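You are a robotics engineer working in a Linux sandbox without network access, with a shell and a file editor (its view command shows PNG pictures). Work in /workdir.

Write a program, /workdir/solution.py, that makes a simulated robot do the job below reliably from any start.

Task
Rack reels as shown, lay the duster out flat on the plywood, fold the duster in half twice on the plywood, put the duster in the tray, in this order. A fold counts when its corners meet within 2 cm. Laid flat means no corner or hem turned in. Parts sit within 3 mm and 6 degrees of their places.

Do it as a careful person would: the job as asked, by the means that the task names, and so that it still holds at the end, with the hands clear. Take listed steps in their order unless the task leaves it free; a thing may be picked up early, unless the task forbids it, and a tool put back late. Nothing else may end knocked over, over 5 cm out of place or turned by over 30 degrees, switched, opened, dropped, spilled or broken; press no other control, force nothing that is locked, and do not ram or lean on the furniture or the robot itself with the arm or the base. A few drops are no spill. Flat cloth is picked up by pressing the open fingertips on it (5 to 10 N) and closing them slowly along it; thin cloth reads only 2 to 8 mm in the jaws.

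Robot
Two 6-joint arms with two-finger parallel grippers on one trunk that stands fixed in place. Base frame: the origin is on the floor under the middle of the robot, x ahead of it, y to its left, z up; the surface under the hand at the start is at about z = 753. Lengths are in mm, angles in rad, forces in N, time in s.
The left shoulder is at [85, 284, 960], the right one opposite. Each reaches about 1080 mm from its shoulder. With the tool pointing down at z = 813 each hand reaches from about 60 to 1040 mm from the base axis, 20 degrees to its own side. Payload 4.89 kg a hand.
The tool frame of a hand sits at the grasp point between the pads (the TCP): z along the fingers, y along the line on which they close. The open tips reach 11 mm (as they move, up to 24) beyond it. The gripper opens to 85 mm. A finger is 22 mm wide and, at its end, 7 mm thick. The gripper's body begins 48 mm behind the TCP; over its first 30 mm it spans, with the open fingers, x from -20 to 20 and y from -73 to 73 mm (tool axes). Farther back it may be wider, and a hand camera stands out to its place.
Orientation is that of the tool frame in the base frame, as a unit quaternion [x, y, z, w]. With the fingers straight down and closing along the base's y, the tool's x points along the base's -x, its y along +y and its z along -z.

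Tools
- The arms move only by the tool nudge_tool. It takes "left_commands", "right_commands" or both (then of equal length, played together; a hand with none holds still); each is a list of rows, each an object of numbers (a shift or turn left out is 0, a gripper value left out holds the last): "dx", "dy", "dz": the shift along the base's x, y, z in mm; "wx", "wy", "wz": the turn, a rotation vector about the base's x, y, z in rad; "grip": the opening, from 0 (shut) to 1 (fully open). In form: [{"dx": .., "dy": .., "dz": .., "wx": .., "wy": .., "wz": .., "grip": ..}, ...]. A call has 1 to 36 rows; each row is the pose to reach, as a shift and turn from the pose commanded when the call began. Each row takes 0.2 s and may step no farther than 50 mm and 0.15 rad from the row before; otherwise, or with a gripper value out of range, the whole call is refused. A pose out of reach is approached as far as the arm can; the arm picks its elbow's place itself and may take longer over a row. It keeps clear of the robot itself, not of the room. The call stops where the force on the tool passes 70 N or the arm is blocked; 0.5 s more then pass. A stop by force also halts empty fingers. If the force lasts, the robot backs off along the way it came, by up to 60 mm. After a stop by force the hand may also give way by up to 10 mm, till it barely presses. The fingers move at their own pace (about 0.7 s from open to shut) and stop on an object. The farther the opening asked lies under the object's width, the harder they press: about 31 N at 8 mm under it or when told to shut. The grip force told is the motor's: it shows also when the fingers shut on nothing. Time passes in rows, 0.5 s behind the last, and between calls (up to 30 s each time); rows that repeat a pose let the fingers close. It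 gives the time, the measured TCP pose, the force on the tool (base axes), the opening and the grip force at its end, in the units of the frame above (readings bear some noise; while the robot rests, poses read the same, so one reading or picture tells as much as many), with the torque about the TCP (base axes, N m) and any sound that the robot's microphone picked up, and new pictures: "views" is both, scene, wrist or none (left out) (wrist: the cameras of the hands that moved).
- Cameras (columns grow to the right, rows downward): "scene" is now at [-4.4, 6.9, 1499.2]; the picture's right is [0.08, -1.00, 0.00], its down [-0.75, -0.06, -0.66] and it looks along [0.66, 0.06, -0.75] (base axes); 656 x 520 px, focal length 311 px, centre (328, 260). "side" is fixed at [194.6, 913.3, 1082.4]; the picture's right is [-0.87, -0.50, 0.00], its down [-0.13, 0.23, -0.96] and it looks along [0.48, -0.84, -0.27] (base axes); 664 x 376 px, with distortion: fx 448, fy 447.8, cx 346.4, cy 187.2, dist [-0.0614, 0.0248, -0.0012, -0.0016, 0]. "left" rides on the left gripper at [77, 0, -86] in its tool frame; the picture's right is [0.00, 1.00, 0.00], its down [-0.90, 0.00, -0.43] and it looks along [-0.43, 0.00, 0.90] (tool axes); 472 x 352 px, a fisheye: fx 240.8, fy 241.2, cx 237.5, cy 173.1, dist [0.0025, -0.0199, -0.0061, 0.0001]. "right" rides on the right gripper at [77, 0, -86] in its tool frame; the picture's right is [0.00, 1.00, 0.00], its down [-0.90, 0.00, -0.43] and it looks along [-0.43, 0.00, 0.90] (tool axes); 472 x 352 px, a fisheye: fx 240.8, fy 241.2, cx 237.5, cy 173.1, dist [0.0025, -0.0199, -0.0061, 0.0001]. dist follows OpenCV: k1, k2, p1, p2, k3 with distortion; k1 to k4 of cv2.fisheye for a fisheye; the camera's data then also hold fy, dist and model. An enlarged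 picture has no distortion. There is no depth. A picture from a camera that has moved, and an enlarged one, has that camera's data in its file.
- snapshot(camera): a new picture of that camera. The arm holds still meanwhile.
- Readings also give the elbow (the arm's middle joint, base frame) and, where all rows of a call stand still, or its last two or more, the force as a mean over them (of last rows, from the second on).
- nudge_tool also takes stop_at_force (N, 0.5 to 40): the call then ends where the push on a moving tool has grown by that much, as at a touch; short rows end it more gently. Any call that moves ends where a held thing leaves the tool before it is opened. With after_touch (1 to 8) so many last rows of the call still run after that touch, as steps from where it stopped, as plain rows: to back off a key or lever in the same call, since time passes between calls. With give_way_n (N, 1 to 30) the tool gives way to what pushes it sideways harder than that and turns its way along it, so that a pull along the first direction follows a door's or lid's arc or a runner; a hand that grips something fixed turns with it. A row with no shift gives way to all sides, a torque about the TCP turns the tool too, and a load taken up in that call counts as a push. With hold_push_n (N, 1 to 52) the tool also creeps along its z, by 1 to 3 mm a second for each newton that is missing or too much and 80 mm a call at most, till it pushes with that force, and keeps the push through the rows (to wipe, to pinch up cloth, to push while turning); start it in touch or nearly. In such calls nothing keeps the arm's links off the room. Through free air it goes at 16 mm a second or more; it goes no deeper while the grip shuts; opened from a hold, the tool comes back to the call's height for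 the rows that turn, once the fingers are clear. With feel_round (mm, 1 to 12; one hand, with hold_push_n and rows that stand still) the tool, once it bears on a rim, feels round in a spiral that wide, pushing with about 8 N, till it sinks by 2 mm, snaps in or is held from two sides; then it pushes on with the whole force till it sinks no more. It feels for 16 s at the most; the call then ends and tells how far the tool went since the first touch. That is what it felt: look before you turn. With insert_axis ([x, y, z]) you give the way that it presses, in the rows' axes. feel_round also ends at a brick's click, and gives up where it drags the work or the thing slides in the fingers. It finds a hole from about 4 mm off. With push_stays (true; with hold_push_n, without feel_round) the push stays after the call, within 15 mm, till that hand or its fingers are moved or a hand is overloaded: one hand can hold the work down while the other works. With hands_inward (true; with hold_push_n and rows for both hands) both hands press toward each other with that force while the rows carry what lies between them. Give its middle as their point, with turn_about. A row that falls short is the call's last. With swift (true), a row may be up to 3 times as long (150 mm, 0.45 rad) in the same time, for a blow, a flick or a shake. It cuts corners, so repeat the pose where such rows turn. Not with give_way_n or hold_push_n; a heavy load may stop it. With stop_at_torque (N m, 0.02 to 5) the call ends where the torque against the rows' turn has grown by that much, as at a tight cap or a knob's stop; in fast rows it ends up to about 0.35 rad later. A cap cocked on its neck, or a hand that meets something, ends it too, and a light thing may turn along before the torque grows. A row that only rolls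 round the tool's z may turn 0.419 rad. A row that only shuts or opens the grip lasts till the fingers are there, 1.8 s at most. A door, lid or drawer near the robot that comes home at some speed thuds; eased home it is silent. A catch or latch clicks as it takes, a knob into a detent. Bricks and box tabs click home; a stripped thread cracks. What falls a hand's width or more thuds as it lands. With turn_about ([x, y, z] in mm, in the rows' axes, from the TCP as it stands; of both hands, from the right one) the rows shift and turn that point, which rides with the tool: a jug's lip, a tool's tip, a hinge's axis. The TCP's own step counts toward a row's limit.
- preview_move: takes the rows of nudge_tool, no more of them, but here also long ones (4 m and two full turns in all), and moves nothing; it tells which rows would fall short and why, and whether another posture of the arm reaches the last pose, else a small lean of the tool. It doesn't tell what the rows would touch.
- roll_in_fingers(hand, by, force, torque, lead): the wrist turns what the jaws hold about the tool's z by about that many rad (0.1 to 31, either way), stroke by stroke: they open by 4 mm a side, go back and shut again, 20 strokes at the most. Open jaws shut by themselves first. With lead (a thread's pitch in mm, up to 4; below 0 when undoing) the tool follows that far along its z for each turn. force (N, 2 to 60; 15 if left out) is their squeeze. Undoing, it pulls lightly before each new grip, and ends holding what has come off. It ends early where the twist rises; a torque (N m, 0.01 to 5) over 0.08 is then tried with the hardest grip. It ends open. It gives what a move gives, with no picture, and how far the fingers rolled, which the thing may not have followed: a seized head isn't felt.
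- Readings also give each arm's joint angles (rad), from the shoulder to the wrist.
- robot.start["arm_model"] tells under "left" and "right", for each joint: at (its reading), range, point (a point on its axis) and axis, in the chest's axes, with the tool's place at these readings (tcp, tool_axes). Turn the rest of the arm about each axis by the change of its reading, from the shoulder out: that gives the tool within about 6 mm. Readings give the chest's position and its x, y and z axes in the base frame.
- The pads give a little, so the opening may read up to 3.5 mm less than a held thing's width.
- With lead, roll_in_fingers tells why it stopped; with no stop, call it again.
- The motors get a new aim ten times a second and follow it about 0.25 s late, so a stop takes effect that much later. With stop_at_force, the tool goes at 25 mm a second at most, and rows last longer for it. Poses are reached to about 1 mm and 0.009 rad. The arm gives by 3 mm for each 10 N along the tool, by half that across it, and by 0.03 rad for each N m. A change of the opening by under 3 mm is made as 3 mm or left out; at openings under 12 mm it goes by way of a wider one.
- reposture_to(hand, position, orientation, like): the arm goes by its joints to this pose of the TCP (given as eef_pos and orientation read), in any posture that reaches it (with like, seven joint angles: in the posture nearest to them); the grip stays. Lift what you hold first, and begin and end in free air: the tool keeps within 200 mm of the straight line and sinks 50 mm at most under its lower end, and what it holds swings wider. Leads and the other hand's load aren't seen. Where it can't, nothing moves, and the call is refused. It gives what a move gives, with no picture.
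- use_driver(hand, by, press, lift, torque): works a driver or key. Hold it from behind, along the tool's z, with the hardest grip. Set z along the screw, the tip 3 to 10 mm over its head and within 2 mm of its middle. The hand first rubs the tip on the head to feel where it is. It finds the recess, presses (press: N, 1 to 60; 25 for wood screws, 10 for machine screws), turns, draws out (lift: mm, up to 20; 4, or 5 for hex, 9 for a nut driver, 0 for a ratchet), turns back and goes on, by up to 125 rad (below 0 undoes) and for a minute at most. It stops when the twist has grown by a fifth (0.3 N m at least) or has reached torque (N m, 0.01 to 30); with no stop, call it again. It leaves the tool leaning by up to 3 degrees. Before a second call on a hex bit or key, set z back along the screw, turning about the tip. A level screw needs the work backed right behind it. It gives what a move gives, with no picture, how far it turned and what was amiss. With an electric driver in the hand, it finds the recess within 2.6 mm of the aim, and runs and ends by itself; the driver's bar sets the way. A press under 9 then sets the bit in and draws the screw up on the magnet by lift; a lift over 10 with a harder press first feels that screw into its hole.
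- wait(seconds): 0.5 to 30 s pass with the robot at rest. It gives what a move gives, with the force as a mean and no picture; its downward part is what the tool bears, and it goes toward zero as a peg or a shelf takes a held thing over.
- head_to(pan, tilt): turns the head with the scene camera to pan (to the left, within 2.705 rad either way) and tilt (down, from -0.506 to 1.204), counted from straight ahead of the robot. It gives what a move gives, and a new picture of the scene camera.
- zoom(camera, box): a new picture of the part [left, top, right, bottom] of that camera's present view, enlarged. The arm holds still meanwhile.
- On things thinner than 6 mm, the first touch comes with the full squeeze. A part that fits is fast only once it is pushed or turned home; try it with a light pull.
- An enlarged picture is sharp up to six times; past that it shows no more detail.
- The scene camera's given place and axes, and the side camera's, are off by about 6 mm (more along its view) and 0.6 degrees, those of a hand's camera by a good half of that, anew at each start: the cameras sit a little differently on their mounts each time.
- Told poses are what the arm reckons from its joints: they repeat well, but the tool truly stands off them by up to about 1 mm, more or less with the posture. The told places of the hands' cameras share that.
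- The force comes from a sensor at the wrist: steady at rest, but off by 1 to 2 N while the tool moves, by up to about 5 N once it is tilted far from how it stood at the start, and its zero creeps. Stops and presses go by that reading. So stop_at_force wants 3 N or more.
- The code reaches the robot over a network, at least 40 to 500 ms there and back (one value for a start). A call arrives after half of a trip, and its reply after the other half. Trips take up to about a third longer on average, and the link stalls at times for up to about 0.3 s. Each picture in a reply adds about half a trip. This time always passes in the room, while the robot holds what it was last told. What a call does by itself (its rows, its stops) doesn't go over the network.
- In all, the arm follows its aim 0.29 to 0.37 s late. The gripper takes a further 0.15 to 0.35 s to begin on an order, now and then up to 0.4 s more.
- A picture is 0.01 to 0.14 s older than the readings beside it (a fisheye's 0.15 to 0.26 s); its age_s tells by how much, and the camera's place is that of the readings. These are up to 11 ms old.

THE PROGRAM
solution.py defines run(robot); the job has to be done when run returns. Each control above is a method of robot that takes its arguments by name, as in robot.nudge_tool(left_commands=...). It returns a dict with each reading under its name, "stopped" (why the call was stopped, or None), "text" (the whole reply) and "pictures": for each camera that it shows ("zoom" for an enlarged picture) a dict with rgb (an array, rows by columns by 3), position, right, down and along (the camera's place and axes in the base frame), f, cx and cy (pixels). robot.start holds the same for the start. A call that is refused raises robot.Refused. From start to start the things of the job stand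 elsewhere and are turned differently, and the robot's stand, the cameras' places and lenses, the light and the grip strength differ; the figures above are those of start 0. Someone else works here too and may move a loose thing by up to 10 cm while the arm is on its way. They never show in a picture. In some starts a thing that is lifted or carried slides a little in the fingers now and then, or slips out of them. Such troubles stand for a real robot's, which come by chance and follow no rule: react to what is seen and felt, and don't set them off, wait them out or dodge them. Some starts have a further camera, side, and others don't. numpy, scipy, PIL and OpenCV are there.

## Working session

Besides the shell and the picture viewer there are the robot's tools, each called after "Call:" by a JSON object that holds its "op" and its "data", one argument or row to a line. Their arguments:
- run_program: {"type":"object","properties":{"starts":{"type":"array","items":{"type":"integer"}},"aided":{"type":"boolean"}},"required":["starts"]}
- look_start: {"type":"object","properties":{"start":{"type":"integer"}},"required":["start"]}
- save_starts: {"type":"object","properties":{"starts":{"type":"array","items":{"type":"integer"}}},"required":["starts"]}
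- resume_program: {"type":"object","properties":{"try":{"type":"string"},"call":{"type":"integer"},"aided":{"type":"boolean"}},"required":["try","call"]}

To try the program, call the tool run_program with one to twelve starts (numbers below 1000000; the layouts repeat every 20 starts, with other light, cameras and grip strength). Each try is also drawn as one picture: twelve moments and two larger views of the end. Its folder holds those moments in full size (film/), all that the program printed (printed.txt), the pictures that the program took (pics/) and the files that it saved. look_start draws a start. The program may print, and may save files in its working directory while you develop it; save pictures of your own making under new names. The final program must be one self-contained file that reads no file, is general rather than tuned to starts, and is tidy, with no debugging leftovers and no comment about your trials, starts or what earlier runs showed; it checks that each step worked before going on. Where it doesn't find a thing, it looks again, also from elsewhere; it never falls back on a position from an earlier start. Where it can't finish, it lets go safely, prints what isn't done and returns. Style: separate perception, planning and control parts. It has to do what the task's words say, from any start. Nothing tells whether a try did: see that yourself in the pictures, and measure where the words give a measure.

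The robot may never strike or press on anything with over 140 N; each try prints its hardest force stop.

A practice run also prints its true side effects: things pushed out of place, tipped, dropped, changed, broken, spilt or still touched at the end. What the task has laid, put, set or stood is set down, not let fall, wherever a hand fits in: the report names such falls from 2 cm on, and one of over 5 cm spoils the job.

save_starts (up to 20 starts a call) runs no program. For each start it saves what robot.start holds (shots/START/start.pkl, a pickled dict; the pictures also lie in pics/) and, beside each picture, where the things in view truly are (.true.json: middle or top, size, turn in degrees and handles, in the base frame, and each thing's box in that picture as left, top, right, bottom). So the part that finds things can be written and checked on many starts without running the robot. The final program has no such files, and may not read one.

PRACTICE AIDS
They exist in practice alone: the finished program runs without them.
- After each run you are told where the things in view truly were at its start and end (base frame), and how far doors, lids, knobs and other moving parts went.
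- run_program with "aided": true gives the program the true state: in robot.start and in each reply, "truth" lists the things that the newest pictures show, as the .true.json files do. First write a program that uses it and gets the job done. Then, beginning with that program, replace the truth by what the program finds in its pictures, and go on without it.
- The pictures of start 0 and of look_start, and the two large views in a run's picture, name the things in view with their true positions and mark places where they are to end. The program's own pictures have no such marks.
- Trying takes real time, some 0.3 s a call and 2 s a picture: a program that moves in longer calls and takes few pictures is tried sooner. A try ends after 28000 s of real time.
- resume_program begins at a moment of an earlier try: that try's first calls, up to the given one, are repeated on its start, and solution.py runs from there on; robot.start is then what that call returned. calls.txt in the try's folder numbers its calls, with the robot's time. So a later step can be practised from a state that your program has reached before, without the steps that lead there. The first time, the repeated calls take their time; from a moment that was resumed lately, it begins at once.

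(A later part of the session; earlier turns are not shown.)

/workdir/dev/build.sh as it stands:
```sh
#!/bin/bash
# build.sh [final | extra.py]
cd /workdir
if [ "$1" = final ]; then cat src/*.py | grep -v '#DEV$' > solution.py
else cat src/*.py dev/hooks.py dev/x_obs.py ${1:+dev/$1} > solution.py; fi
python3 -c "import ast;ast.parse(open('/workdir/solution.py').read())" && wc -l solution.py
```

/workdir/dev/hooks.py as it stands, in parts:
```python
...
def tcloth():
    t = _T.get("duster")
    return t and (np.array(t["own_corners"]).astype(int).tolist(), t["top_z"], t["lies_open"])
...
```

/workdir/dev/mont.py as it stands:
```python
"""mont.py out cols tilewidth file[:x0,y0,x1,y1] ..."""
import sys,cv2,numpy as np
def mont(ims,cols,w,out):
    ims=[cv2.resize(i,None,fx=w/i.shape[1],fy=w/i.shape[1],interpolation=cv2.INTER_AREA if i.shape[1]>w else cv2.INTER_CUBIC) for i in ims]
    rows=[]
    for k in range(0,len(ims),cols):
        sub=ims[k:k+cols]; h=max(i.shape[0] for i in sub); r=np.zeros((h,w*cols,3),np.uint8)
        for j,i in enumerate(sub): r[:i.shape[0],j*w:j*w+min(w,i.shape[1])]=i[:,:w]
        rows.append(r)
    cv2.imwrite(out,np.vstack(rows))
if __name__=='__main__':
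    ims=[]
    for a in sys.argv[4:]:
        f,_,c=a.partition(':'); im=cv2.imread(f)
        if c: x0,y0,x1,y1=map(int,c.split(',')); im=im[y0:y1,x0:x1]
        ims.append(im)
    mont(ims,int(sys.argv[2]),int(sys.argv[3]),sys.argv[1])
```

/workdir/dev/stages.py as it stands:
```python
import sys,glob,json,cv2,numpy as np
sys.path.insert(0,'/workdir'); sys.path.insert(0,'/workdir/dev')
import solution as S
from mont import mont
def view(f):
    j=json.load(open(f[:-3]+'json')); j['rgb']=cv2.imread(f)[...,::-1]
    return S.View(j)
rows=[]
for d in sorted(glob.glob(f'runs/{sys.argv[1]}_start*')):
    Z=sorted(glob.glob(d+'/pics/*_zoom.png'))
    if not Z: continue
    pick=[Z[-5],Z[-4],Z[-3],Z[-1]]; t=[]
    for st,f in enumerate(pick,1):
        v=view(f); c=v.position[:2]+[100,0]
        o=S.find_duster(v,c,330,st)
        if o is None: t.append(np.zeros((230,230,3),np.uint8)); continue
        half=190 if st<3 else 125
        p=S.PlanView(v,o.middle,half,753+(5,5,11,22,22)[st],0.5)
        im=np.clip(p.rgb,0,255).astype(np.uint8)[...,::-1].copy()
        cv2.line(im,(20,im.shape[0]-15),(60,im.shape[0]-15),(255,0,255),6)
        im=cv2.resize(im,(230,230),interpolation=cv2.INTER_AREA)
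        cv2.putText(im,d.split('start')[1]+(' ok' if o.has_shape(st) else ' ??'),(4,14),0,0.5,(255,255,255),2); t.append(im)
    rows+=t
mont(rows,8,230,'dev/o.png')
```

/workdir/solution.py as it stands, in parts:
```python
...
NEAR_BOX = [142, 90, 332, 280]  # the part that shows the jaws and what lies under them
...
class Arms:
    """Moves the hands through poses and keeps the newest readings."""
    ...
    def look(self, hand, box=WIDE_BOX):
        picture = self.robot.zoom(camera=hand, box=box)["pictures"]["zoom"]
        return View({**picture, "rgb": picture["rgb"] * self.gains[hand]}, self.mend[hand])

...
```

Call:
{"op": "run_program", "data": {
  "starts": [7010,7011,7012,7013,7014,7015,7016,7017,7018,7019],
  "aided": false
}}

```text
start 7010: the program ran to its end; ended at 385 s after 181 calls; force stops 0; side effects: none; picture: runs/069_start7010/film.png
truly, at the start (base frame, mm): reel rack middle [863.0, 461.0, 795.0], turned -88.0 degrees; large red reel middle [715.0, 450.0, 762.0], turned 114.0 degrees; large green reel middle [730.0, 363.0, 762.0], turned -81.0 degrees; large blue reel middle [708.0, 530.0, 762.0], turned -90.0 degrees; medium red reel middle [640.0, 325.0, 762.0], turned 98.0 degrees; medium green reel middle [629.0, 515.0, 762.0], turned -86.0 degrees; medium blue reel middle [596.0, 403.0, 762.0], turned -126.0 degrees; small red reel middle [561.0, 504.0, 762.0], turned -135.0 degrees; small green reel middle [715.0, 596.0, 762.0], turned 148.0 degrees; small blue reel middle [506.0, 349.0, 762.0], turned -164.0 degrees; duster middle [697.0, 126.0, 770.0], its own corners [[642.0, 155.0, 756.0], [659.0, 43.0, 756.0], [787.0, 7.0, 756.0], [703.0, 269.0, 757.0]], 39% lying open; plywood top [705.0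, 90.0, 753.0], turned -90.0 degrees; tray top [628.0, -252.0, 754.0], turned -90.0 degrees; tray middle [628.0, -252.0, 765.0], turned -90.0 degrees
truly, at the end (base frame, mm): reel rack middle [863.0, 461.0, 795.0], turned -88.0 degrees; large red reel middle [861.0, 537.0, 771.0], turned 91.0 degrees; large green reel middle [863.0, 462.0, 771.0], turned -88.0 degrees; large blue reel middle [865.0, 385.0, 771.0], turned -179.0 degrees; medium red reel middle [861.0, 537.0, 795.0], turned 91.0 degrees; medium green reel middle [864.0, 462.0, 795.0], turned -89.0 degrees; medium blue reel middle [866.0, 386.0, 795.0], turned -89.0 degrees; small red reel middle [861.0, 537.0, 819.0], turned -178.0 degrees; small green reel middle [864.0, 462.0, 819.0], turned -179.0 degrees; small blue reel middle [865.0, 386.0, 819.0], turned -178.0 degrees; duster middle [624.0, -254.0, 765.0], its own corners [[548.0, -326.0, 778.0], [549.0, -325.0, 757.0], [550.0, -335.0, 762.0], [550.0, -336.0, 774.0]], 26% lying open; plywood top [705.0, 90.0, 753.0], turned -90.0 degrees; tray top [628.0, -252.0, 754.0], turned -90.0 degrees; tray middle [628.0, -252.0, 765.0], turned -90.0 degrees
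Setback: the jaws did not close on the large red reel.
The reels are racked, and the duster lies folded in the tray.

start 7011: the program ran to its end; ended at 338 s after 172 calls; force stops 0; side effects: none; picture: runs/069_start7011/film.png
truly, at the start (base frame, mm): reel rack middle [840.0, 302.0, 795.0], turned -104.0 degrees; large red reel middle [716.0, 294.0, 762.0], turned -59.0 degrees; large green reel middle [698.0, 205.0, 762.0], turned -101.0 degrees; large blue reel middle [719.0, 400.0, 762.0], turned 87.0 degrees; medium red reel middle [588.0, 212.0, 762.0], turned 64.0 degrees; medium green reel middle [592.0, 369.0, 762.0], turned 22.0 degrees; medium blue reel middle [624.0, 285.0, 762.0], turned -102.0 degrees; small red reel middle [522.0, 380.0, 762.0], turned -33.0 degrees; small green reel middle [651.0, 442.0, 762.0], turned 111.0 degrees; small blue reel middle [543.0, 288.0, 762.0], turned 58.0 degrees; duster middle [727.0, -49.0, 770.0], its own corners [[702.0, 0.0, 756.0], [670.0, -106.0, 758.0], [752.0, -186.0, 759.0], [799.0, 80.0, 757.0]], 39% lying open; tray top [628.0, -402.0, 754.0], turned -90.0 degrees; tray middle [628.0, -402.0, 765.0], turned -90.0 degrees
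truly, at the end (base frame, mm): reel rack middle [840.0, 302.0, 795.0], turned -104.0 degrees; large red reel middle [858.0, 376.0, 771.0], turned -104.0 degrees; large green reel middle [840.0, 302.0, 771.0], turned -103.0 degrees; large blue reel middle [821.0, 229.0, 771.0], turned 76.0 degrees; medium red reel middle [857.0, 376.0, 795.0], turned 77.0 degrees; medium green reel middle [840.0, 302.0, 795.0], turned -14.0 degrees; medium blue reel middle [821.0, 229.0, 795.0], turned -104.0 degrees; small red reel middle [857.0, 376.0, 819.0], turned -14.0 degrees; small green reel middle [840.0, 302.0, 819.0], turned 76.0 degrees; small blue reel middle [821.0, 229.0, 819.0], turned 76.0 degrees; duster middle [617.0, -412.0, 765.0], its own corners [[541.0, -482.0, 774.0], [550.0, -482.0, 757.0], [544.0, -494.0, 759.0], [541.0, -493.0, 766.0]], 27% lying open; plywood top [705.0, -60.0, 753.0], turned -90.0 degrees; tray top [628.0, -402.0, 754.0], turned -90.0 degrees; tray middle [628.0, -402.0, 765.0], turned -90.0 degrees
The reels are racked, and the duster lies folded in the tray.

start 7012: the program ran to its end; ended at 361 s after 173 calls; force stops 0; side effects: none; picture: runs/069_start7012/film.png
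truly, at the start (base frame, mm): reel rack middle [643.0, 253.0, 795.0], turned -92.0 degrees; large red reel middle [551.0, 244.0, 762.0], turned -79.0 degrees; large green reel middle [559.0, 163.0, 762.0], turned -95.0 degrees; large blue reel middle [494.0, 352.0, 762.0], turned -114.0 degrees; medium red reel middle [492.0, 152.0, 762.0], turned -90.0 degrees; medium green reel middle [742.0, 199.0, 762.0], turned 57.0 degrees; medium blue reel middle [442.0, 248.0, 762.0], turned 4.0 degrees; small red reel middle [363.0, 376.0, 762.0], turned -143.0 degrees; small green reel middle [372.0, 192.0, 762.0], turned -158.0 degrees; small blue reel middle [379.0, 278.0, 762.0], turned 115.0 degrees; duster middle [617.0, -72.0, 771.0], its own corners [[564.0, -53.0, 756.0], [607.0, -153.0, 758.0], [725.0, -149.0, 758.0], [580.0, 63.0, 757.0]], 37% lying open; plywood top [555.0, -110.0, 753.0], turned -90.0 degrees; tray top [478.0, -452.0, 754.0], turned -90.0 degrees; tray middle [478.0, -452.0, 765.0], turned -90.0 degrees; shard middle [708.0, -476.0, 757.0], turned 147.0 degrees; shard middle [683.0, -516.0, 754.0], turned 168.0 degrees
truly, at the end (base frame, mm): reel rack middle [643.0, 253.0, 795.0], turned -92.0 degrees; large red reel middle [645.0, 329.0, 771.0], turned -92.0 degrees; large green reel middle [643.0, 253.0, 771.0], turned -93.0 degrees; large blue reel middle [641.0, 177.0, 771.0], turned -92.0 degrees; medium red reel middle [646.0, 329.0, 795.0], turned -92.0 degrees; medium green reel middle [643.0, 253.0, 795.0], turned -3.0 degrees; medium blue reel middle [641.0, 177.0, 795.0], turned -2.0 degrees; small red reel middle [646.0, 329.0, 819.0], turned 178.0 degrees; small green reel middle [643.0, 253.0, 819.0], turned 178.0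 degrees; small blue reel middle [641.0, 177.0, 819.0], turned 88.0 degrees; duster middle [471.0, -458.0, 765.0], its own corners [[396.0, -530.0, 776.0], [400.0, -530.0, 757.0], [403.0, -544.0, 760.0], [399.0, -542.0, 765.0]], 27% lying open; plywood top [555.0, -110.0, 753.0], turned -90.0 degrees; tray top [478.0, -452.0, 754.0], turned -90.0 degrees; tray middle [478.0, -452.0, 765.0], turned -90.0 degrees; plug middle [616.0, -595.0, 768.0], turned 67.0 degrees; wire coil middle [678.0, -598.0, 800.0], turned -83.0 degrees
The reels are racked, and the duster lies folded in the tray.

start 7013: the program ran to its end; ended at 330 s after 172 calls; force stops 0; side effects: none; picture: runs/069_start7013/film.png
truly, at the start (base frame, mm): reel rack middle [804.0, 438.0, 795.0], turned -90.0 degrees; large red reel middle [624.0, 399.0, 762.0], turned 102.0 degrees; large green reel middle [531.0, 352.0, 762.0], turned -171.0 degrees; large blue reel middle [712.0, 412.0, 762.0], turned -160.0 degrees; medium red reel middle [544.0, 585.0, 762.0], turned 88.0 degrees; medium green reel middle [551.0, 512.0, 762.0], turned 55.0 degrees; medium blue reel middle [884.0, 401.0, 762.0], turned -116.0 degrees; small red reel middle [693.0, 570.0, 762.0], turned 137.0 degrees; small green reel middle [556.0, 434.0, 762.0], turned -77.0 degrees; small blue reel middle [698.0, 322.0, 762.0], turned 85.0 degrees; duster middle [778.0, 54.0, 771.0], its own corners [[737.0, 102.0, 756.0], [729.0, -10.0, 756.0], [833.0, -74.0, 757.0], [814.0, 189.0, 757.0]], 37% lying open; plywood top [705.0, 90.0, 753.0], turned -90.0 degrees; tray top [624.0, -263.0, 754.0], turned -90.0 degrees; tray middle [624.0, -263.0, 765.0], turned -90.0 degrees
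truly, at the end (base frame, mm): reel rack middle [804.0, 438.0, 795.0], turned -90.0 degrees; large red reel middle [804.0, 514.0, 771.0], turned 90.0 degrees; large green reel middle [803.0, 438.0, 771.0], turned 180.0 degrees; large blue reel middle [804.0, 363.0, 771.0], turned 180.0 degrees; medium red reel middle [805.0, 513.0, 795.0], turned 90.0 degrees; medium green reel middle [803.0, 438.0, 795.0], turned 90.0 degrees; medium blue reel middle [804.0, 363.0, 795.0], turned -90.0 degrees; small red reel middle [804.0, 513.0, 819.0], turned 180.0 degrees; small green reel middle [804.0, 438.0, 819.0], turned -90.0 degrees; small blue reel middle [804.0, 363.0, 819.0], turned 90.0 degrees; duster middle [613.0, -263.0, 765.0], its own corners [[539.0, -333.0, 775.0], [535.0, -332.0, 758.0], [538.0, -345.0, 760.0], [539.0, -344.0, 766.0]], 26% lying open; plywood top [705.0, 90.0, 753.0], turned -90.0 degrees; tray top [624.0, -263.0, 754.0], turned -90.0 degrees; tray middle [624.0, -263.0, 765.0], turned -90.0 degrees
The reels are racked, and the duster lies folded in the tray.

start 7014: the program ran to its end; ended at 599 s after 254 calls; force stops 0; side effects: none; picture: runs/069_start7014/film.png
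truly, at the start (base frame, mm): reel rack middle [826.0, 459.0, 795.0], turned -100.0 degrees; large red reel middle [666.0, 438.0, 762.0], turned -87.0 degrees; large green reel middle [698.0, 357.0, 762.0], turned -75.0 degrees; large blue reel middle [718.0, 519.0, 762.0], turned -155.0 degrees; medium red reel middle [575.0, 397.0, 762.0], turned -139.0 degrees; medium green reel middle [495.0, 508.0, 762.0], turned 120.0 degrees; medium blue reel middle [572.0, 506.0, 762.0], turned -89.0 degrees; small red reel middle [588.0, 581.0, 762.0], turned 26.0 degrees; small green reel middle [681.0, 604.0, 762.0], turned 141.0 degrees; small blue reel middle [483.0, 384.0, 762.0], turned 151.0 degrees; duster middle [667.0, 120.0, 771.0], its own corners [[624.0, 152.0, 756.0], [636.0, 44.0, 756.0], [753.0, 13.0, 757.0], [655.0, 258.0, 757.0]], 36% lying open; plywood top [655.0, 90.0, 753.0], turned -90.0 degrees; tray top [567.0, -266.0, 754.0], turned -91.0 degrees; tray middle [567.0, -266.0, 765.0], turned -91.0 degrees; shard middle [808.0, -276.0, 757.0], turned 147.0 degrees; shard middle [783.0, -316.0, 754.0], turned 168.0 degrees
truly, at the end (base frame, mm): reel rack middle [826.0, 459.0, 795.0], turned -100.0 degrees; large red reel middle [838.0, 534.0, 771.0], turned -99.0 degrees; large green reel middle [826.0, 459.0, 771.0], turned -100.0 degrees; large blue reel middle [813.0, 384.0, 771.0], turned 170.0 degrees; medium red reel middle [838.0, 534.0, 795.0], turned -100.0 degrees; medium green reel middle [826.0, 460.0, 795.0], turned 80.0 degrees; medium blue reel middle [814.0, 384.0, 795.0], turned -100.0 degrees; small red reel middle [838.0, 534.0, 819.0], turned -10.0 degrees; small green reel middle [826.0, 460.0, 819.0], turned 81.0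 degrees; small blue reel middle [814.0, 384.0, 819.0], turned 170.0 degrees; duster middle [560.0, -268.0, 765.0], its own corners [[489.0, -334.0, 784.0], [485.0, -352.0, 769.0], [484.0, -347.0, 764.0], [485.0, -341.0, 758.0]], 27% lying open; plywood top [655.0, 90.0, 753.0], turned -90.0 degrees; tray top [567.0, -266.0, 754.0], turned -91.0 degrees; tray middle [567.0, -266.0, 765.0], turned -91.0 degrees; plug middle [716.0, -395.0, 768.0], turned 67.0 degrees; relay middle [736.0, -514.0, 767.0], turned 0.0 degrees
Setback: a move was cut short: stopped in row 5 (left hand): the held thing left the tool; the commanded pose is now the measured one.
The reels are racked, and the duster lies folded in the tray.

start 7015: the program ran to its end; ended at 341 s after 173 calls; force stops 0; side effects: none; picture: runs/069_start7015/film.png
truly, at the start (base frame, mm): reel rack middle [863.0, 323.0, 795.0], turned 85.0 degrees; large red reel middle [685.0, 343.0, 762.0], turned -86.0 degrees; large green reel middle [757.0, 299.0, 762.0], turned -92.0 degrees; large blue reel middle [763.0, 394.0, 762.0], turned -98.0 degrees; medium red reel middle [589.0, 258.0, 762.0], turned -91.0 degrees; medium green reel middle [615.0, 425.0, 762.0], turned -97.0 degrees; medium blue reel middle [733.0, 484.0, 762.0], turned 30.0 degrees; small red reel middle [526.0, 468.0, 762.0], turned -5.0 degrees; small green reel middle [571.0, 358.0, 762.0], turned -5.0 degrees; small blue reel middle [517.0, 257.0, 762.0], turned -120.0 degrees; duster middle [696.0, 4.0, 773.0], its own corners [[638.0, 37.0, 756.0], [669.0, -71.0, 756.0], [788.0, -90.0, 756.0], [646.0, 118.0, 756.0]], 33% lying open; plywood top [705.0, -10.0, 753.0], turned -90.0 degrees; tray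 top [611.0, -356.0, 754.0], turned -89.0 degrees; tray middle [611.0, -356.0, 765.0], turned -89.0 degrees
truly, at the end (base frame, mm): reel rack middle [863.0, 323.0, 795.0], turned 85.0 degrees; large red reel middle [857.0, 247.0, 771.0], turned -94.0 degrees; large green reel middle [863.0, 323.0, 771.0], turned -95.0 degrees; large blue reel middle [869.0, 399.0, 771.0], turned -95.0 degrees; medium red reel middle [857.0, 247.0, 795.0], turned -95.0 degrees; medium green reel middle [863.0, 323.0, 795.0], turned -95.0 degrees; medium blue reel middle [869.0, 398.0, 795.0], turned -5.0 degrees; small red reel middle [857.0, 247.0, 819.0], turned -5.0 degrees; small green reel middle [863.0, 323.0, 819.0], turned -5.0 degrees; small blue reel middle [870.0, 399.0, 819.0], turned -95.0 degrees; duster middle [596.0, -359.0, 766.0], its own corners [[527.0, -438.0, 775.0], [522.0, -431.0, 758.0], [528.0, -442.0, 762.0], [529.0, -447.0, 766.0]], 26% lying open; plywood top [705.0, -10.0, 753.0], turned -90.0 degrees; tray top [611.0, -356.0, 754.0], turned -89.0 degrees; tray middle [611.0, -356.0, 765.0], turned -89.0 degrees; plug middle [766.0, -495.0, 768.0], turned 67.0 degrees
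The reels are racked, and the duster lies folded in the tray.

start 7016: the program ran to its end; ended at 331 s after 181 calls; force stops 0; side effects: none; picture: runs/069_start7016/film.png
truly, at the start (base frame, mm): reel rack middle [694.0, 244.0, 795.0], turned -91.0 degrees; large red reel middle [576.0, 286.0, 762.0], turned -9.0 degrees; large green reel middle [555.0, 159.0, 762.0], turned -86.0 degrees; large blue reel middle [593.0, 368.0, 762.0], turned 79.0 degrees; medium red reel middle [467.0, 299.0, 762.0], turned -166.0 degrees; medium green reel middle [797.0, 330.0, 762.0], turned -14.0 degrees; medium blue reel middle [788.0, 199.0, 762.0], turned -75.0 degrees; small red reel middle [519.0, 386.0, 762.0], turned -13.0 degrees; small green reel middle [427.0, 237.0, 762.0], turned 101.0 degrees; small blue reel middle [445.0, 144.0, 762.0], turned 46.0 degrees; duster middle [624.0, -72.0, 771.0], its own corners [[602.0, -22.0, 756.0], [556.0, -119.0, 756.0], [641.0, -203.0, 757.0], [672.0, 53.0, 757.0]], 35% lying open; plywood top [605.0, -110.0, 753.0], turned -90.0 degrees; tray top [528.0, -452.0, 754.0], turned -90.0 degrees; tray middle [528.0, -452.0, 765.0], turned -90.0 degrees
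truly, at the end (base frame, mm): reel rack middle [694.0, 244.0, 795.0], turned -91.0 degrees; large red reel middle [696.0, 320.0, 771.0], turned -1.0 degrees; large green reel middle [695.0, 243.0, 771.0], turned -91.0 degrees; large blue reel middle [693.0, 167.0, 771.0], turned 89.0 degrees; medium red reel middle [696.0, 320.0, 795.0], turned 179.0 degrees; medium green reel middle [695.0, 244.0, 795.0], turned -2.0 degrees; medium blue reel middle [694.0, 167.0, 795.0], turned -91.0 degrees; small red reel middle [696.0, 320.0, 819.0], turned -2.0 degrees; small green reel middle [695.0, 244.0, 819.0], turned 90.0 degrees; small blue reel middle [693.0, 168.0, 819.0], turned 89.0 degrees; duster middle [523.0, -453.0, 766.0], its own corners [[446.0, -523.0, 775.0], [449.0, -526.0, 757.0], [452.0, -534.0, 763.0], [448.0, -534.0, 771.0]], 26% lying open; plywood top [605.0, -110.0, 753.0], turned -90.0 degrees; tray top [528.0, -452.0, 754.0], turned -90.0 degrees; tray middle [528.0, -452.0, 765.0], turned -90.0 degrees; plug middle [666.0, -595.0, 768.0], turned 67.0 degrees; wire coil middle [728.0, -598.0, 800.0], turned -83.0 degrees
Setback: the jaws did not close on the medium blue reel.
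The reels are racked, and the duster lies folded in the tray.

start 7017: the program ran to its end; ended at 319 s after 172 calls; force stops 0; side effects: none; picture: runs/069_start7017/film.png
truly, at the start (base frame, mm): reel rack middle [837.0, 322.0, 795.0], turned 109.0 degrees; large red reel middle [720.0, 301.0, 762.0], turned -97.0 degrees; large green reel middle [508.0, 197.0, 762.0], turned -84.0 degrees; large blue reel middle [708.0, 380.0, 762.0], turned -90.0 degrees; medium red reel middle [609.0, 301.0, 762.0], turned -64.0 degrees; medium green reel middle [564.0, 420.0, 762.0], turned 102.0 degrees; medium blue reel middle [646.0, 227.0, 762.0], turned 2.0 degrees; small red reel middle [533.0, 307.0, 762.0], turned 29.0 degrees; small green reel middle [635.0, 410.0, 762.0], turned 102.0 degrees; small blue reel middle [584.0, 168.0, 762.0], turned -114.0 degrees; duster middle [682.0, -31.0, 770.0], its own corners [[636.0, 4.0, 756.0], [643.0, -105.0, 756.0], [764.0, -141.0, 758.0], [687.0, 111.0, 757.0]], 37% lying open; plywood top [705.0, -60.0, 753.0], turned -90.0 degrees; tray top [616.0, -411.0, 754.0], turned -92.0 degrees; tray middle [616.0, -411.0, 765.0], turned -92.0 degrees
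truly, at the end (base frame, mm): reel rack middle [837.0, 322.0, 795.0], turned 109.0 degrees; large red reel middle [862.0, 251.0, 771.0], turned -70.0 degrees; large green reel middle [838.0, 322.0, 771.0], turned -71.0 degrees; large blue reel middle [812.0, 394.0, 771.0], turned -71.0 degrees; medium red reel middle [863.0, 251.0, 795.0], turned -71.0 degrees; medium green reel middle [838.0, 322.0, 795.0], turned 109.0 degrees; medium blue reel middle [812.0, 394.0, 795.0], turned 19.0 degrees; small red reel middle [863.0, 250.0, 819.0], turned 20.0 degrees; small green reel middle [838.0, 322.0, 819.0], turned 109.0 degrees; small blue reel middle [812.0, 393.0, 819.0], turned -71.0 degrees; duster middle [611.0, -420.0, 765.0], its own corners [[534.0, -485.0, 775.0], [530.0, -482.0, 757.0], [528.0, -495.0, 759.0], [530.0, -496.0, 766.0]], 27% lying open; plywood top [705.0, -60.0, 753.0], turned -90.0 degrees; tray top [616.0, -411.0, 754.0], turned -92.0 degrees; tray middle [616.0, -411.0, 765.0], turned -92.0 degrees
The reels are racked, and the duster lies folded in the tray.

start 7018: the program ran to its end; ended at 376 s after 181 calls; force stops 0; side effects: none; picture: runs/069_start7018/film.png
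truly, at the start (base frame, mm): reel rack middle [784.0, 310.0, 795.0], turned -97.0 degrees; large red reel middle [597.0, 285.0, 762.0], turned -98.0 degrees; large green reel middle [684.0, 222.0, 762.0], turned -94.0 degrees; large blue reel middle [682.0, 379.0, 762.0], turned 51.0 degrees; medium red reel middle [515.0, 208.0, 762.0], turned -160.0 degrees; medium green reel middle [573.0, 384.0, 762.0], turned -75.0 degrees; medium blue reel middle [499.0, 295.0, 762.0], turned -135.0 degrees; small red reel middle [461.0, 414.0, 762.0], turned -177.0 degrees; small green reel middle [431.0, 301.0, 762.0], turned -174.0 degrees; small blue reel middle [429.0, 217.0, 762.0], turned 140.0 degrees; duster middle [651.0, -37.0, 771.0], its own corners [[628.0, 6.0, 756.0], [593.0, -92.0, 756.0], [674.0, -173.0, 756.0], [709.0, 91.0, 757.0]], 37% lying open; plywood top [605.0, -60.0, 753.0], turned -90.0 degrees; tray top [528.0, -402.0, 754.0], turned -90.0 degrees; tray middle [528.0, -402.0, 765.0], turned -90.0 degrees
truly, at the end (base frame, mm): reel rack middle [784.0, 310.0, 795.0], turned -97.0 degrees; large red reel middle [793.0, 385.0, 771.0], turned -97.0 degrees; large green reel middle [784.0, 310.0, 771.0], turned -97.0 degrees; large blue reel middle [775.0, 235.0, 771.0], turned 83.0 degrees; medium red reel middle [793.0, 385.0, 795.0], turned 172.0 degrees; medium green reel middle [785.0, 310.0, 795.0], turned -97.0 degrees; medium blue reel middle [776.0, 235.0, 795.0], turned -97.0 degrees; small red reel middle [793.0, 386.0, 819.0], turned 173.0 degrees; small green reel middle [785.0, 310.0, 819.0], turned 173.0 degrees; small blue reel middle [775.0, 234.0, 819.0], turned 173.0 degrees; duster middle [518.0, -402.0, 765.0], its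 own corners [[443.0, -473.0, 778.0], [443.0, -473.0, 757.0], [445.0, -485.0, 761.0], [445.0, -484.0, 768.0]], 27% lying open; plywood top [605.0, -60.0, 753.0], turned -90.0 degrees; tray top [528.0, -402.0, 754.0], turned -90.0 degrees; tray middle [528.0, -402.0, 765.0], turned -90.0 degrees; plug middle [666.0, -545.0, 768.0], turned 67.0 degrees; wire coil middle [728.0, -548.0, 800.0], turned -83.0 degrees
Setback: the jaws did not close on the large red reel.
The reels are racked, and the duster lies folded in the tray.

start 7019: the program ran to its end; ended at 335 s after 172 calls; force stops 0; side effects: none; picture: runs/069_start7019/film.png
truly, at the start (base frame, mm): reel rack middle [755.0, 395.0, 795.0], turned -90.0 degrees; large red reel middle [841.0, 418.0, 762.0], turned -98.0 degrees; large green reel middle [611.0, 336.0, 762.0], turned -98.0 degrees; large blue reel middle [563.0, 465.0, 762.0], turned -85.0 degrees; medium red reel middle [481.0, 275.0, 762.0], turned 120.0 degrees; medium green reel middle [462.0, 403.0, 762.0], turned -61.0 degrees; medium blue reel middle [647.0, 455.0, 762.0], turned -38.0 degrees; small red reel middle [707.0, 546.0, 762.0], turned -112.0 degrees; small green reel middle [488.0, 339.0, 762.0], turned 97.0 degrees; small blue reel middle [458.0, 519.0, 762.0], turned -146.0 degrees; duster middle [719.0, 60.0, 773.0], its own corners [[660.0, 93.0, 756.0], [690.0, -15.0, 756.0], [820.0, -32.0, 758.0], [664.0, 177.0, 756.0]], 33% lying open; plywood top [655.0, 40.0, 753.0], turned -90.0 degrees; tray top [561.0, -308.0, 754.0], turned -89.0 degrees; tray middle [561.0, -308.0, 765.0], turned -89.0 degrees
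truly, at the end (base frame, mm): reel rack middle [755.0, 395.0, 795.0], turned -90.0 degrees; large red reel middle [755.0, 471.0, 771.0], turned 180.0 degrees; large green reel middle [755.0, 395.0, 771.0], turned -90.0 degrees; large blue reel middle [755.0, 319.0, 771.0], turned -90.0 degrees; medium red reel middle [755.0, 471.0, 795.0], turned 89.0 degrees; medium green reel middle [756.0, 395.0, 795.0], turned 0.0 degrees; medium blue reel middle [755.0, 319.0, 795.0], turned 0.0 degrees; small red reel middle [756.0, 471.0, 819.0], turned -91.0 degrees; small green reel middle [756.0, 395.0, 819.0], turned 90.0 degrees; small blue reel middle [756.0, 319.0, 819.0], turned 180.0 degrees; duster middle [548.0, -305.0, 766.0], its own corners [[472.0, -376.0, 774.0], [478.0, -376.0, 757.0], [470.0, -384.0, 761.0], [474.0, -387.0, 766.0]], 26% lying open; plywood top [655.0, 40.0, 753.0], turned -90.0 degrees; tray top [561.0, -308.0, 754.0], turned -89.0 degrees; tray middle [561.0, -308.0, 765.0], turned -89.0 degrees; plug middle [716.0, -445.0, 768.0], turned 67.0 degrees; relay middle [736.0, -564.0, 767.0], turned 0.0 degrees
The reels are racked, and the duster lies folded in the tray.
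```

```bash
cd /workdir; python3 dev/stages.py 069; cp dev/o.png dev/o2.png; ls runs/069_start7014/pics | tail -28 | tr '\n' ' '; python3 dev/mont.py dev/o.png 6 300 $(ls runs/069_start7014/pics/*_zoom.png | tail -18)
```

```text
214_right.json 214_right.png 218_zoom.json 218_zoom.png 220_zoom.json 220_zoom.png 231_zoom.json 231_zoom.png 233_zoom.json 233_zoom.png 235_zoom.json 235_zoom.png 249_zoom.json 249_zoom.png 251_zoom.json 251_zoom.png 262_zoom.json 262_zoom.png 273_zoom.json 273_zoom.png 282_zoom.json 282_zoom.png 285_zoom.json 285_zoom.png 292_right.json 292_right.png 296_zoom.json 296_zoom.png 
```

View /workdir/dev/o2.png

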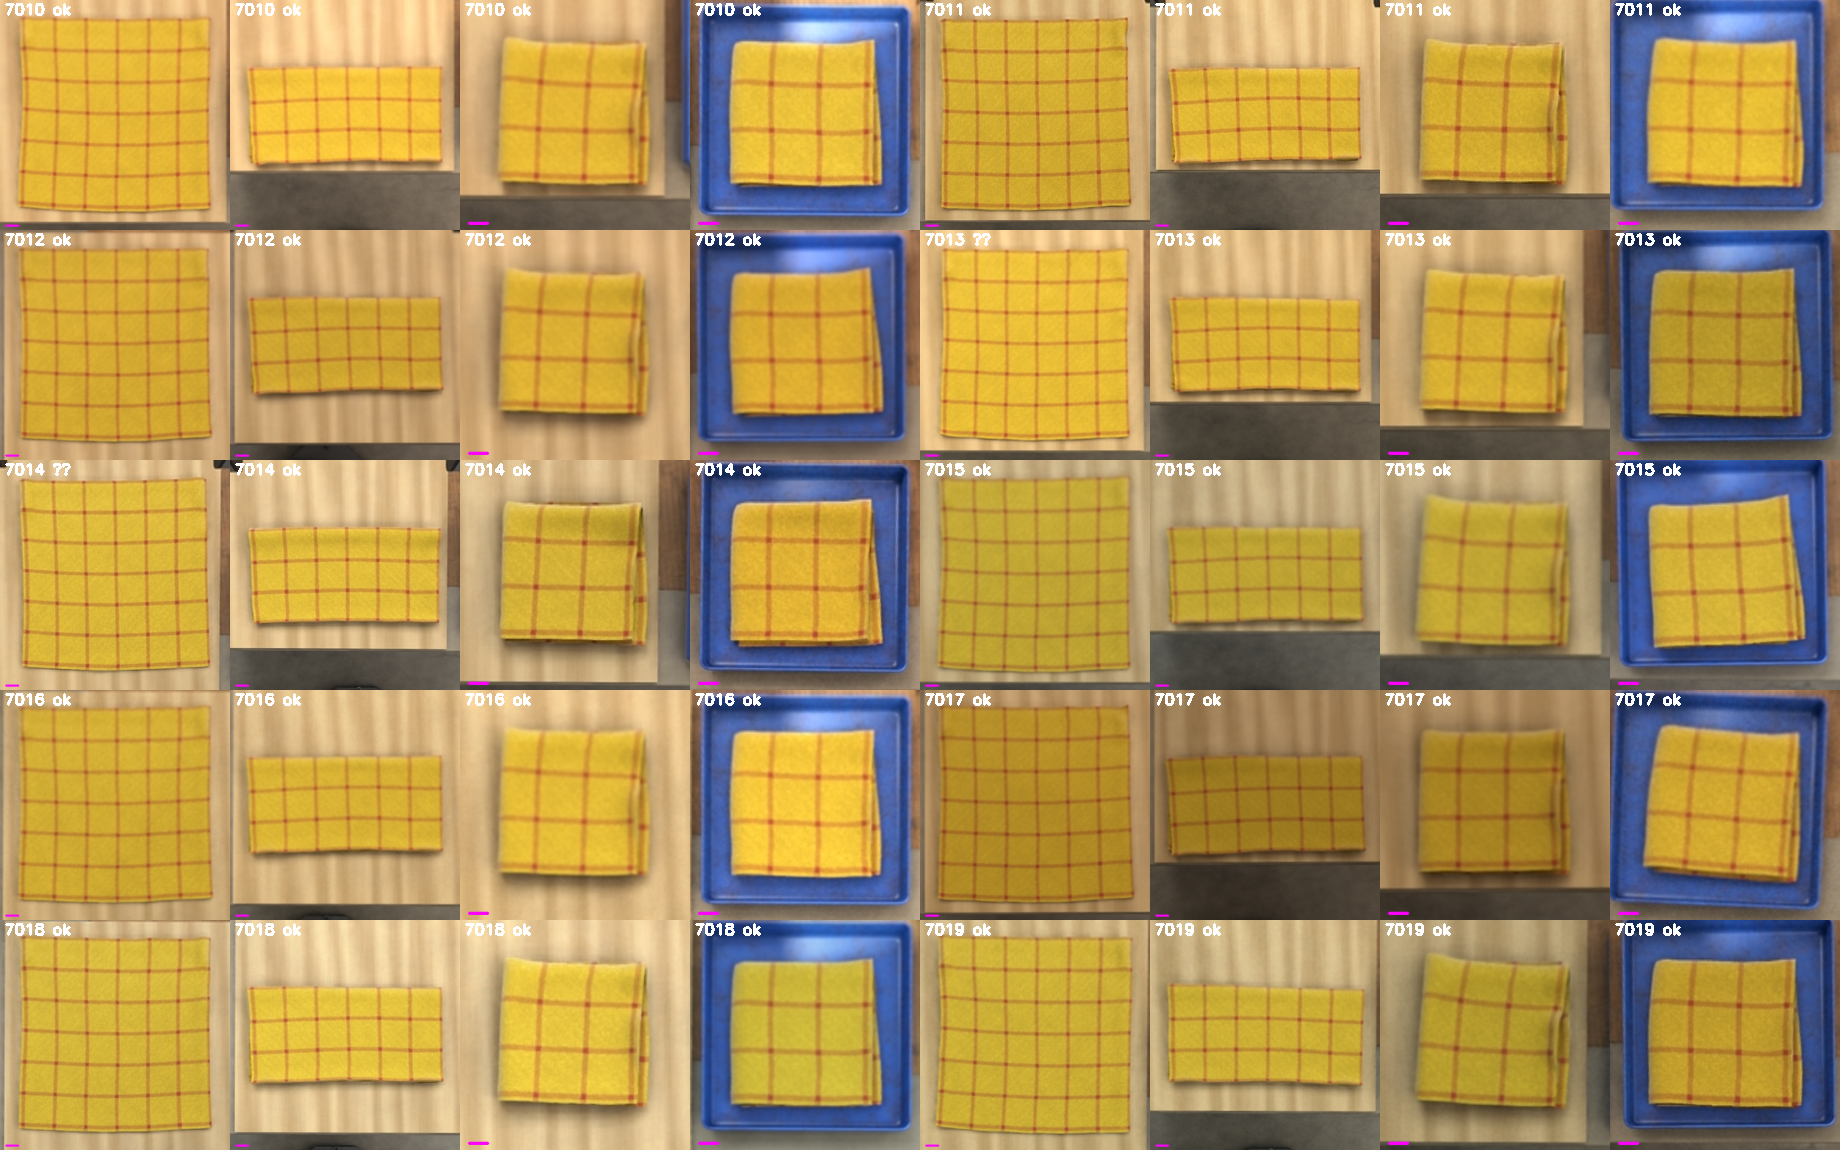

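View /workdir/dev/o.png

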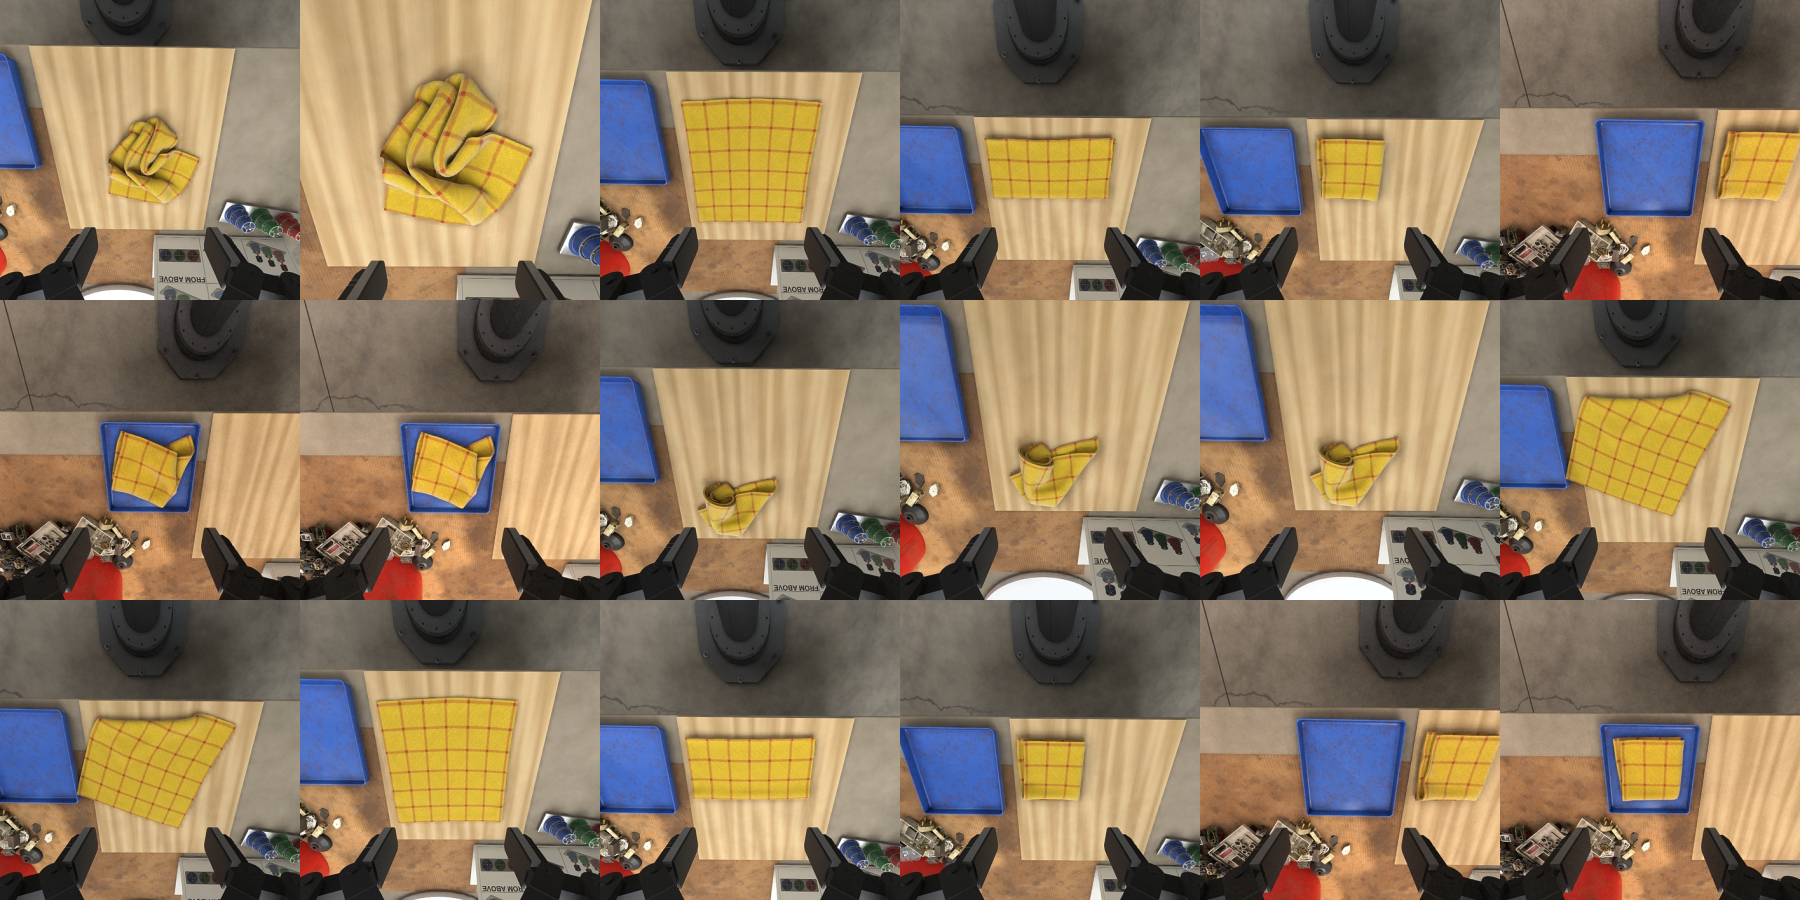

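```bash
cd /workdir && ls runs/069_start7014/pics | grep png | tr '\n' ' '; echo; grep -n "" runs/069_start7014/calls.txt | cut -d: -f2- | cut -c1-120 | awk 'NR>=140 && NR<=200' | tr '\n' ';'; echo; grep -v "nudge_tool$\|zoom$" runs/069_start7014/calls.txt | head; grep -c "" runs/069_start7014/calls.txt; grep -n zoom runs/069_start7014/calls.txt | cut -d: -f1 | tr '\n' ' '
```

```text
000_left.png 000_right.png 000_scene.png 000_side.png 003_zoom.png 006_zoom.png 009_zoom.png 011_zoom.png 014_zoom.png 016_zoom.png 019_zoom.png 025_zoom.png 032_zoom.png 034_zoom.png 041_zoom.png 047_zoom.png 050_zoom.png 056_zoom.png 063_zoom.png 065_zoom.png 072_zoom.png 078_zoom.png 081_zoom.png 087_zoom.png 093_zoom.png 095_zoom.png 101_zoom.png 107_zoom.png 110_zoom.png 116_zoom.png 121_zoom.png 124_zoom.png 133_zoom.png 135_zoom.png 141_zoom.png 147_zoom.png 149_zoom.png 155_zoom.png 160_zoom.png 163_zoom.png 165_scene.png 167_zoom.png 169_zoom.png 180_zoom.png 191_zoom.png 201_zoom.png 204_scene.png 206_zoom.png 214_right.png 218_zoom.png 220_zoom.png 231_zoom.png 233_zoom.png 235_zoom.png 249_zoom.png 251_zoom.png 262_zoom.png 273_zoom.png 282_zoom.png 285_zoom.png 292_right.png 296_zoom.png 
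140 282.3 s nudge_tool;141 284.1 s nudge_tool;142 286.5 s nudge_tool;143 289.5 s nudge_tool;144 296.1 s nudge_tool;145 302.2 s nudge_tool;146 304.8 s nudge_tool;147 308.9 s nudge_tool;148 309.3 s zoom;149 313.5 s nudge_tool;150 315.3 s nudge_tool;151 317.7 s nudge_tool;152 320.1 s nudge_tool;153 323.7 s nudge_tool;154 327.9 s nudge_tool;155 329.4 s nudge_tool;156 330.8 s nudge_tool;157 335.0 s nudge_tool;158 335.3 s zoom;159 338.1 s nudge_tool;160 339.9 s nudge_tool;161 342.2 s nudge_tool;162 345.0 s nudge_tool;163 349.2 s nudge_tool;164 350.7 s nudge_tool;165 352.1 s nudge_tool;166 354.8 s nudge_tool;167 355.1 s zoom;168 358.9 s nudge_tool;169 360.3 s head_to;170 363.0 s nudge_tool;171 363.3 s zoom;172 366.1 s nudge_tool;173 367.9 s nudge_tool;174 370.3 s nudge_tool;175 372.7 s nudge_tool;176 377.1 s nudge_tool;177 382.7 s nudge_tool;178 383.1 s snapshot;179 387.8 s nudge_tool;180 390.4 s nudge_tool;181 393.1 s nudge_tool;182 393.4 s zoom;183 395.9 s nudge_tool;184 396.3 s zoom;185 398.9 s nudge_tool;186 400.7 s nudge_tool;187 403.0 s nudge_tool;188 407.0 s nudge_tool;189 413.7 s nudge_tool;190 420.7 s nudge_tool;191 424.1 s nudge_tool;192 428.6 s nudge_tool;193 428.9 s zoom;194 431.4 s nudge_tool;195 431.7 s zoom;196 433.9 s nudge_tool;197 434.2 s zoom;198 438.1 s nudge_tool;199 440.0 s nudge_tool;200 442.3 s nudge_tool;
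135 271.1 s head_to
169 360.3 s head_to
178 383.1 s snapshot
249 585.5 s snapshot
254
3 5 7 9 11 13 15 20 25 27 32 37 39 44 49 51 56 61 63 68 73 75 80 85 87 92 97 99 107 109 114 119 121 126 131 133 137 139 148 158 167 171 182 184 193 195 197 209 211 221 231 240 242 253 
```

View /workdir/runs/069_start7014/film.png

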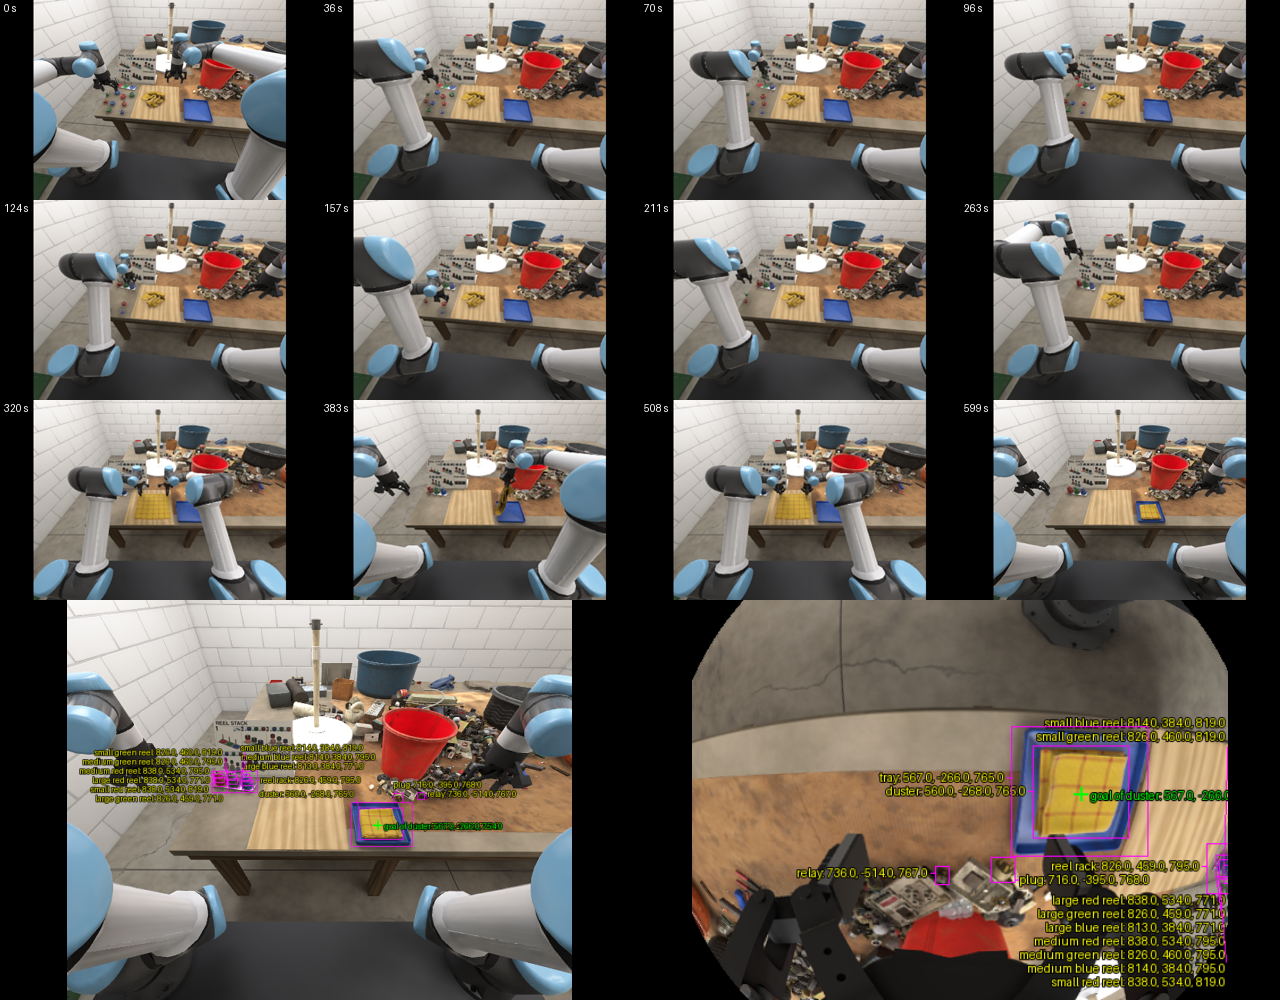

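```bash
cd /workdir && cat > dev/x_t.py <<'E'
def _dev(robot):
    arms = Arms(robot)
    r = robot.start
    print("pose", r["right_eef_pos"], r["right_orientation"], "gap", r["right_finger_gap"], r["right_grip_force"], r["right_force"], tcloth())
    arms.look("right", NEAR_BOX); print(tcloth())
E
dev/build.sh x_t.py
```

```text
1662 solution.py
```

Call:
{"op": "resume_program", "data": {
  "try": "069_start7014",
  "call": 171,
  "aided": true
}}

```text
start 7014: the program ran to its end; ended at 364 s after 1 calls; force stops 0; side effects: none; picture: runs/070_start7014/film.png
truly, at the start (base frame, mm): reel rack middle [826.0, 459.0, 795.0], turned -100.0 degrees; large red reel middle [666.0, 438.0, 762.0], turned -87.0 degrees; large green reel middle [698.0, 357.0, 762.0], turned -75.0 degrees; large blue reel middle [718.0, 519.0, 762.0], turned -155.0 degrees; medium red reel middle [575.0, 397.0, 762.0], turned -139.0 degrees; medium green reel middle [495.0, 508.0, 762.0], turned 120.0 degrees; medium blue reel middle [572.0, 506.0, 762.0], turned -89.0 degrees; small red reel middle [588.0, 581.0, 762.0], turned 26.0 degrees; small green reel middle [681.0, 604.0, 762.0], turned 141.0 degrees; small blue reel middle [483.0, 384.0, 762.0], turned 151.0 degrees; duster middle [667.0, 120.0, 771.0], its own corners [[624.0, 152.0, 756.0], [636.0, 44.0, 756.0], [753.0, 13.0, 757.0], [655.0, 258.0, 757.0]], 36% lying open; plywood top [655.0, 90.0, 753.0], turned -90.0 degrees; tray top [567.0, -266.0, 754.0], turned -91.0 degrees; tray middle [567.0, -266.0, 765.0], turned -91.0 degrees; shard middle [808.0, -276.0, 757.0], turned 147.0 degrees; shard middle [783.0, -316.0, 754.0], turned 168.0 degrees
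truly, at the end (base frame, mm): reel rack middle [826.0, 459.0, 795.0], turned -100.0 degrees; large red reel middle [838.0, 534.0, 771.0], turned -99.0 degrees; large green reel middle [826.0, 459.0, 771.0], turned -100.0 degrees; large blue reel middle [813.0, 384.0, 771.0], turned 170.0 degrees; medium red reel middle [838.0, 534.0, 795.0], turned -100.0 degrees; medium green reel middle [826.0, 460.0, 795.0], turned 80.0 degrees; medium blue reel middle [814.0, 384.0, 795.0], turned -100.0 degrees; small red reel middle [838.0, 534.0, 819.0], turned -10.0 degrees; small green reel middle [826.0, 460.0, 819.0], turned 81.0 degrees; small blue reel middle [814.0, 384.0, 819.0], turned 170.0 degrees; duster middle [555.0, -17.0, 765.0], its own corners [[479.0, -85.0, 774.0], [481.0, -90.0, 756.0], [480.0, -93.0, 761.0], [476.0, -97.0, 768.0]], 27% lying open; plywood top [655.0, 90.0, 753.0], turned -90.0 degrees; tray top [567.0, -266.0, 754.0], turned -91.0 degrees; tray middle [567.0, -266.0, 765.0], turned -91.0 degrees; plug middle [716.0, -395.0, 768.0], turned 67.0 degrees; wire coil middle [778.0, -398.0, 800.0], turned -83.0 degrees
pose [541.5, -265.9, 1064.1] [0.0, 1.0, -0.002, 0.0] gap 85.1 0.1 [0.0, -0.6, -0.2] ([[479, -85, 774], [481, -90, 756], [480, -93, 761], [476, -97, 768]], 784.0, 0.27)
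([[479, -85, 774], [481, -90, 756], [480, -93, 761], [476, -97, 768]], 784.0, 0.27)
```

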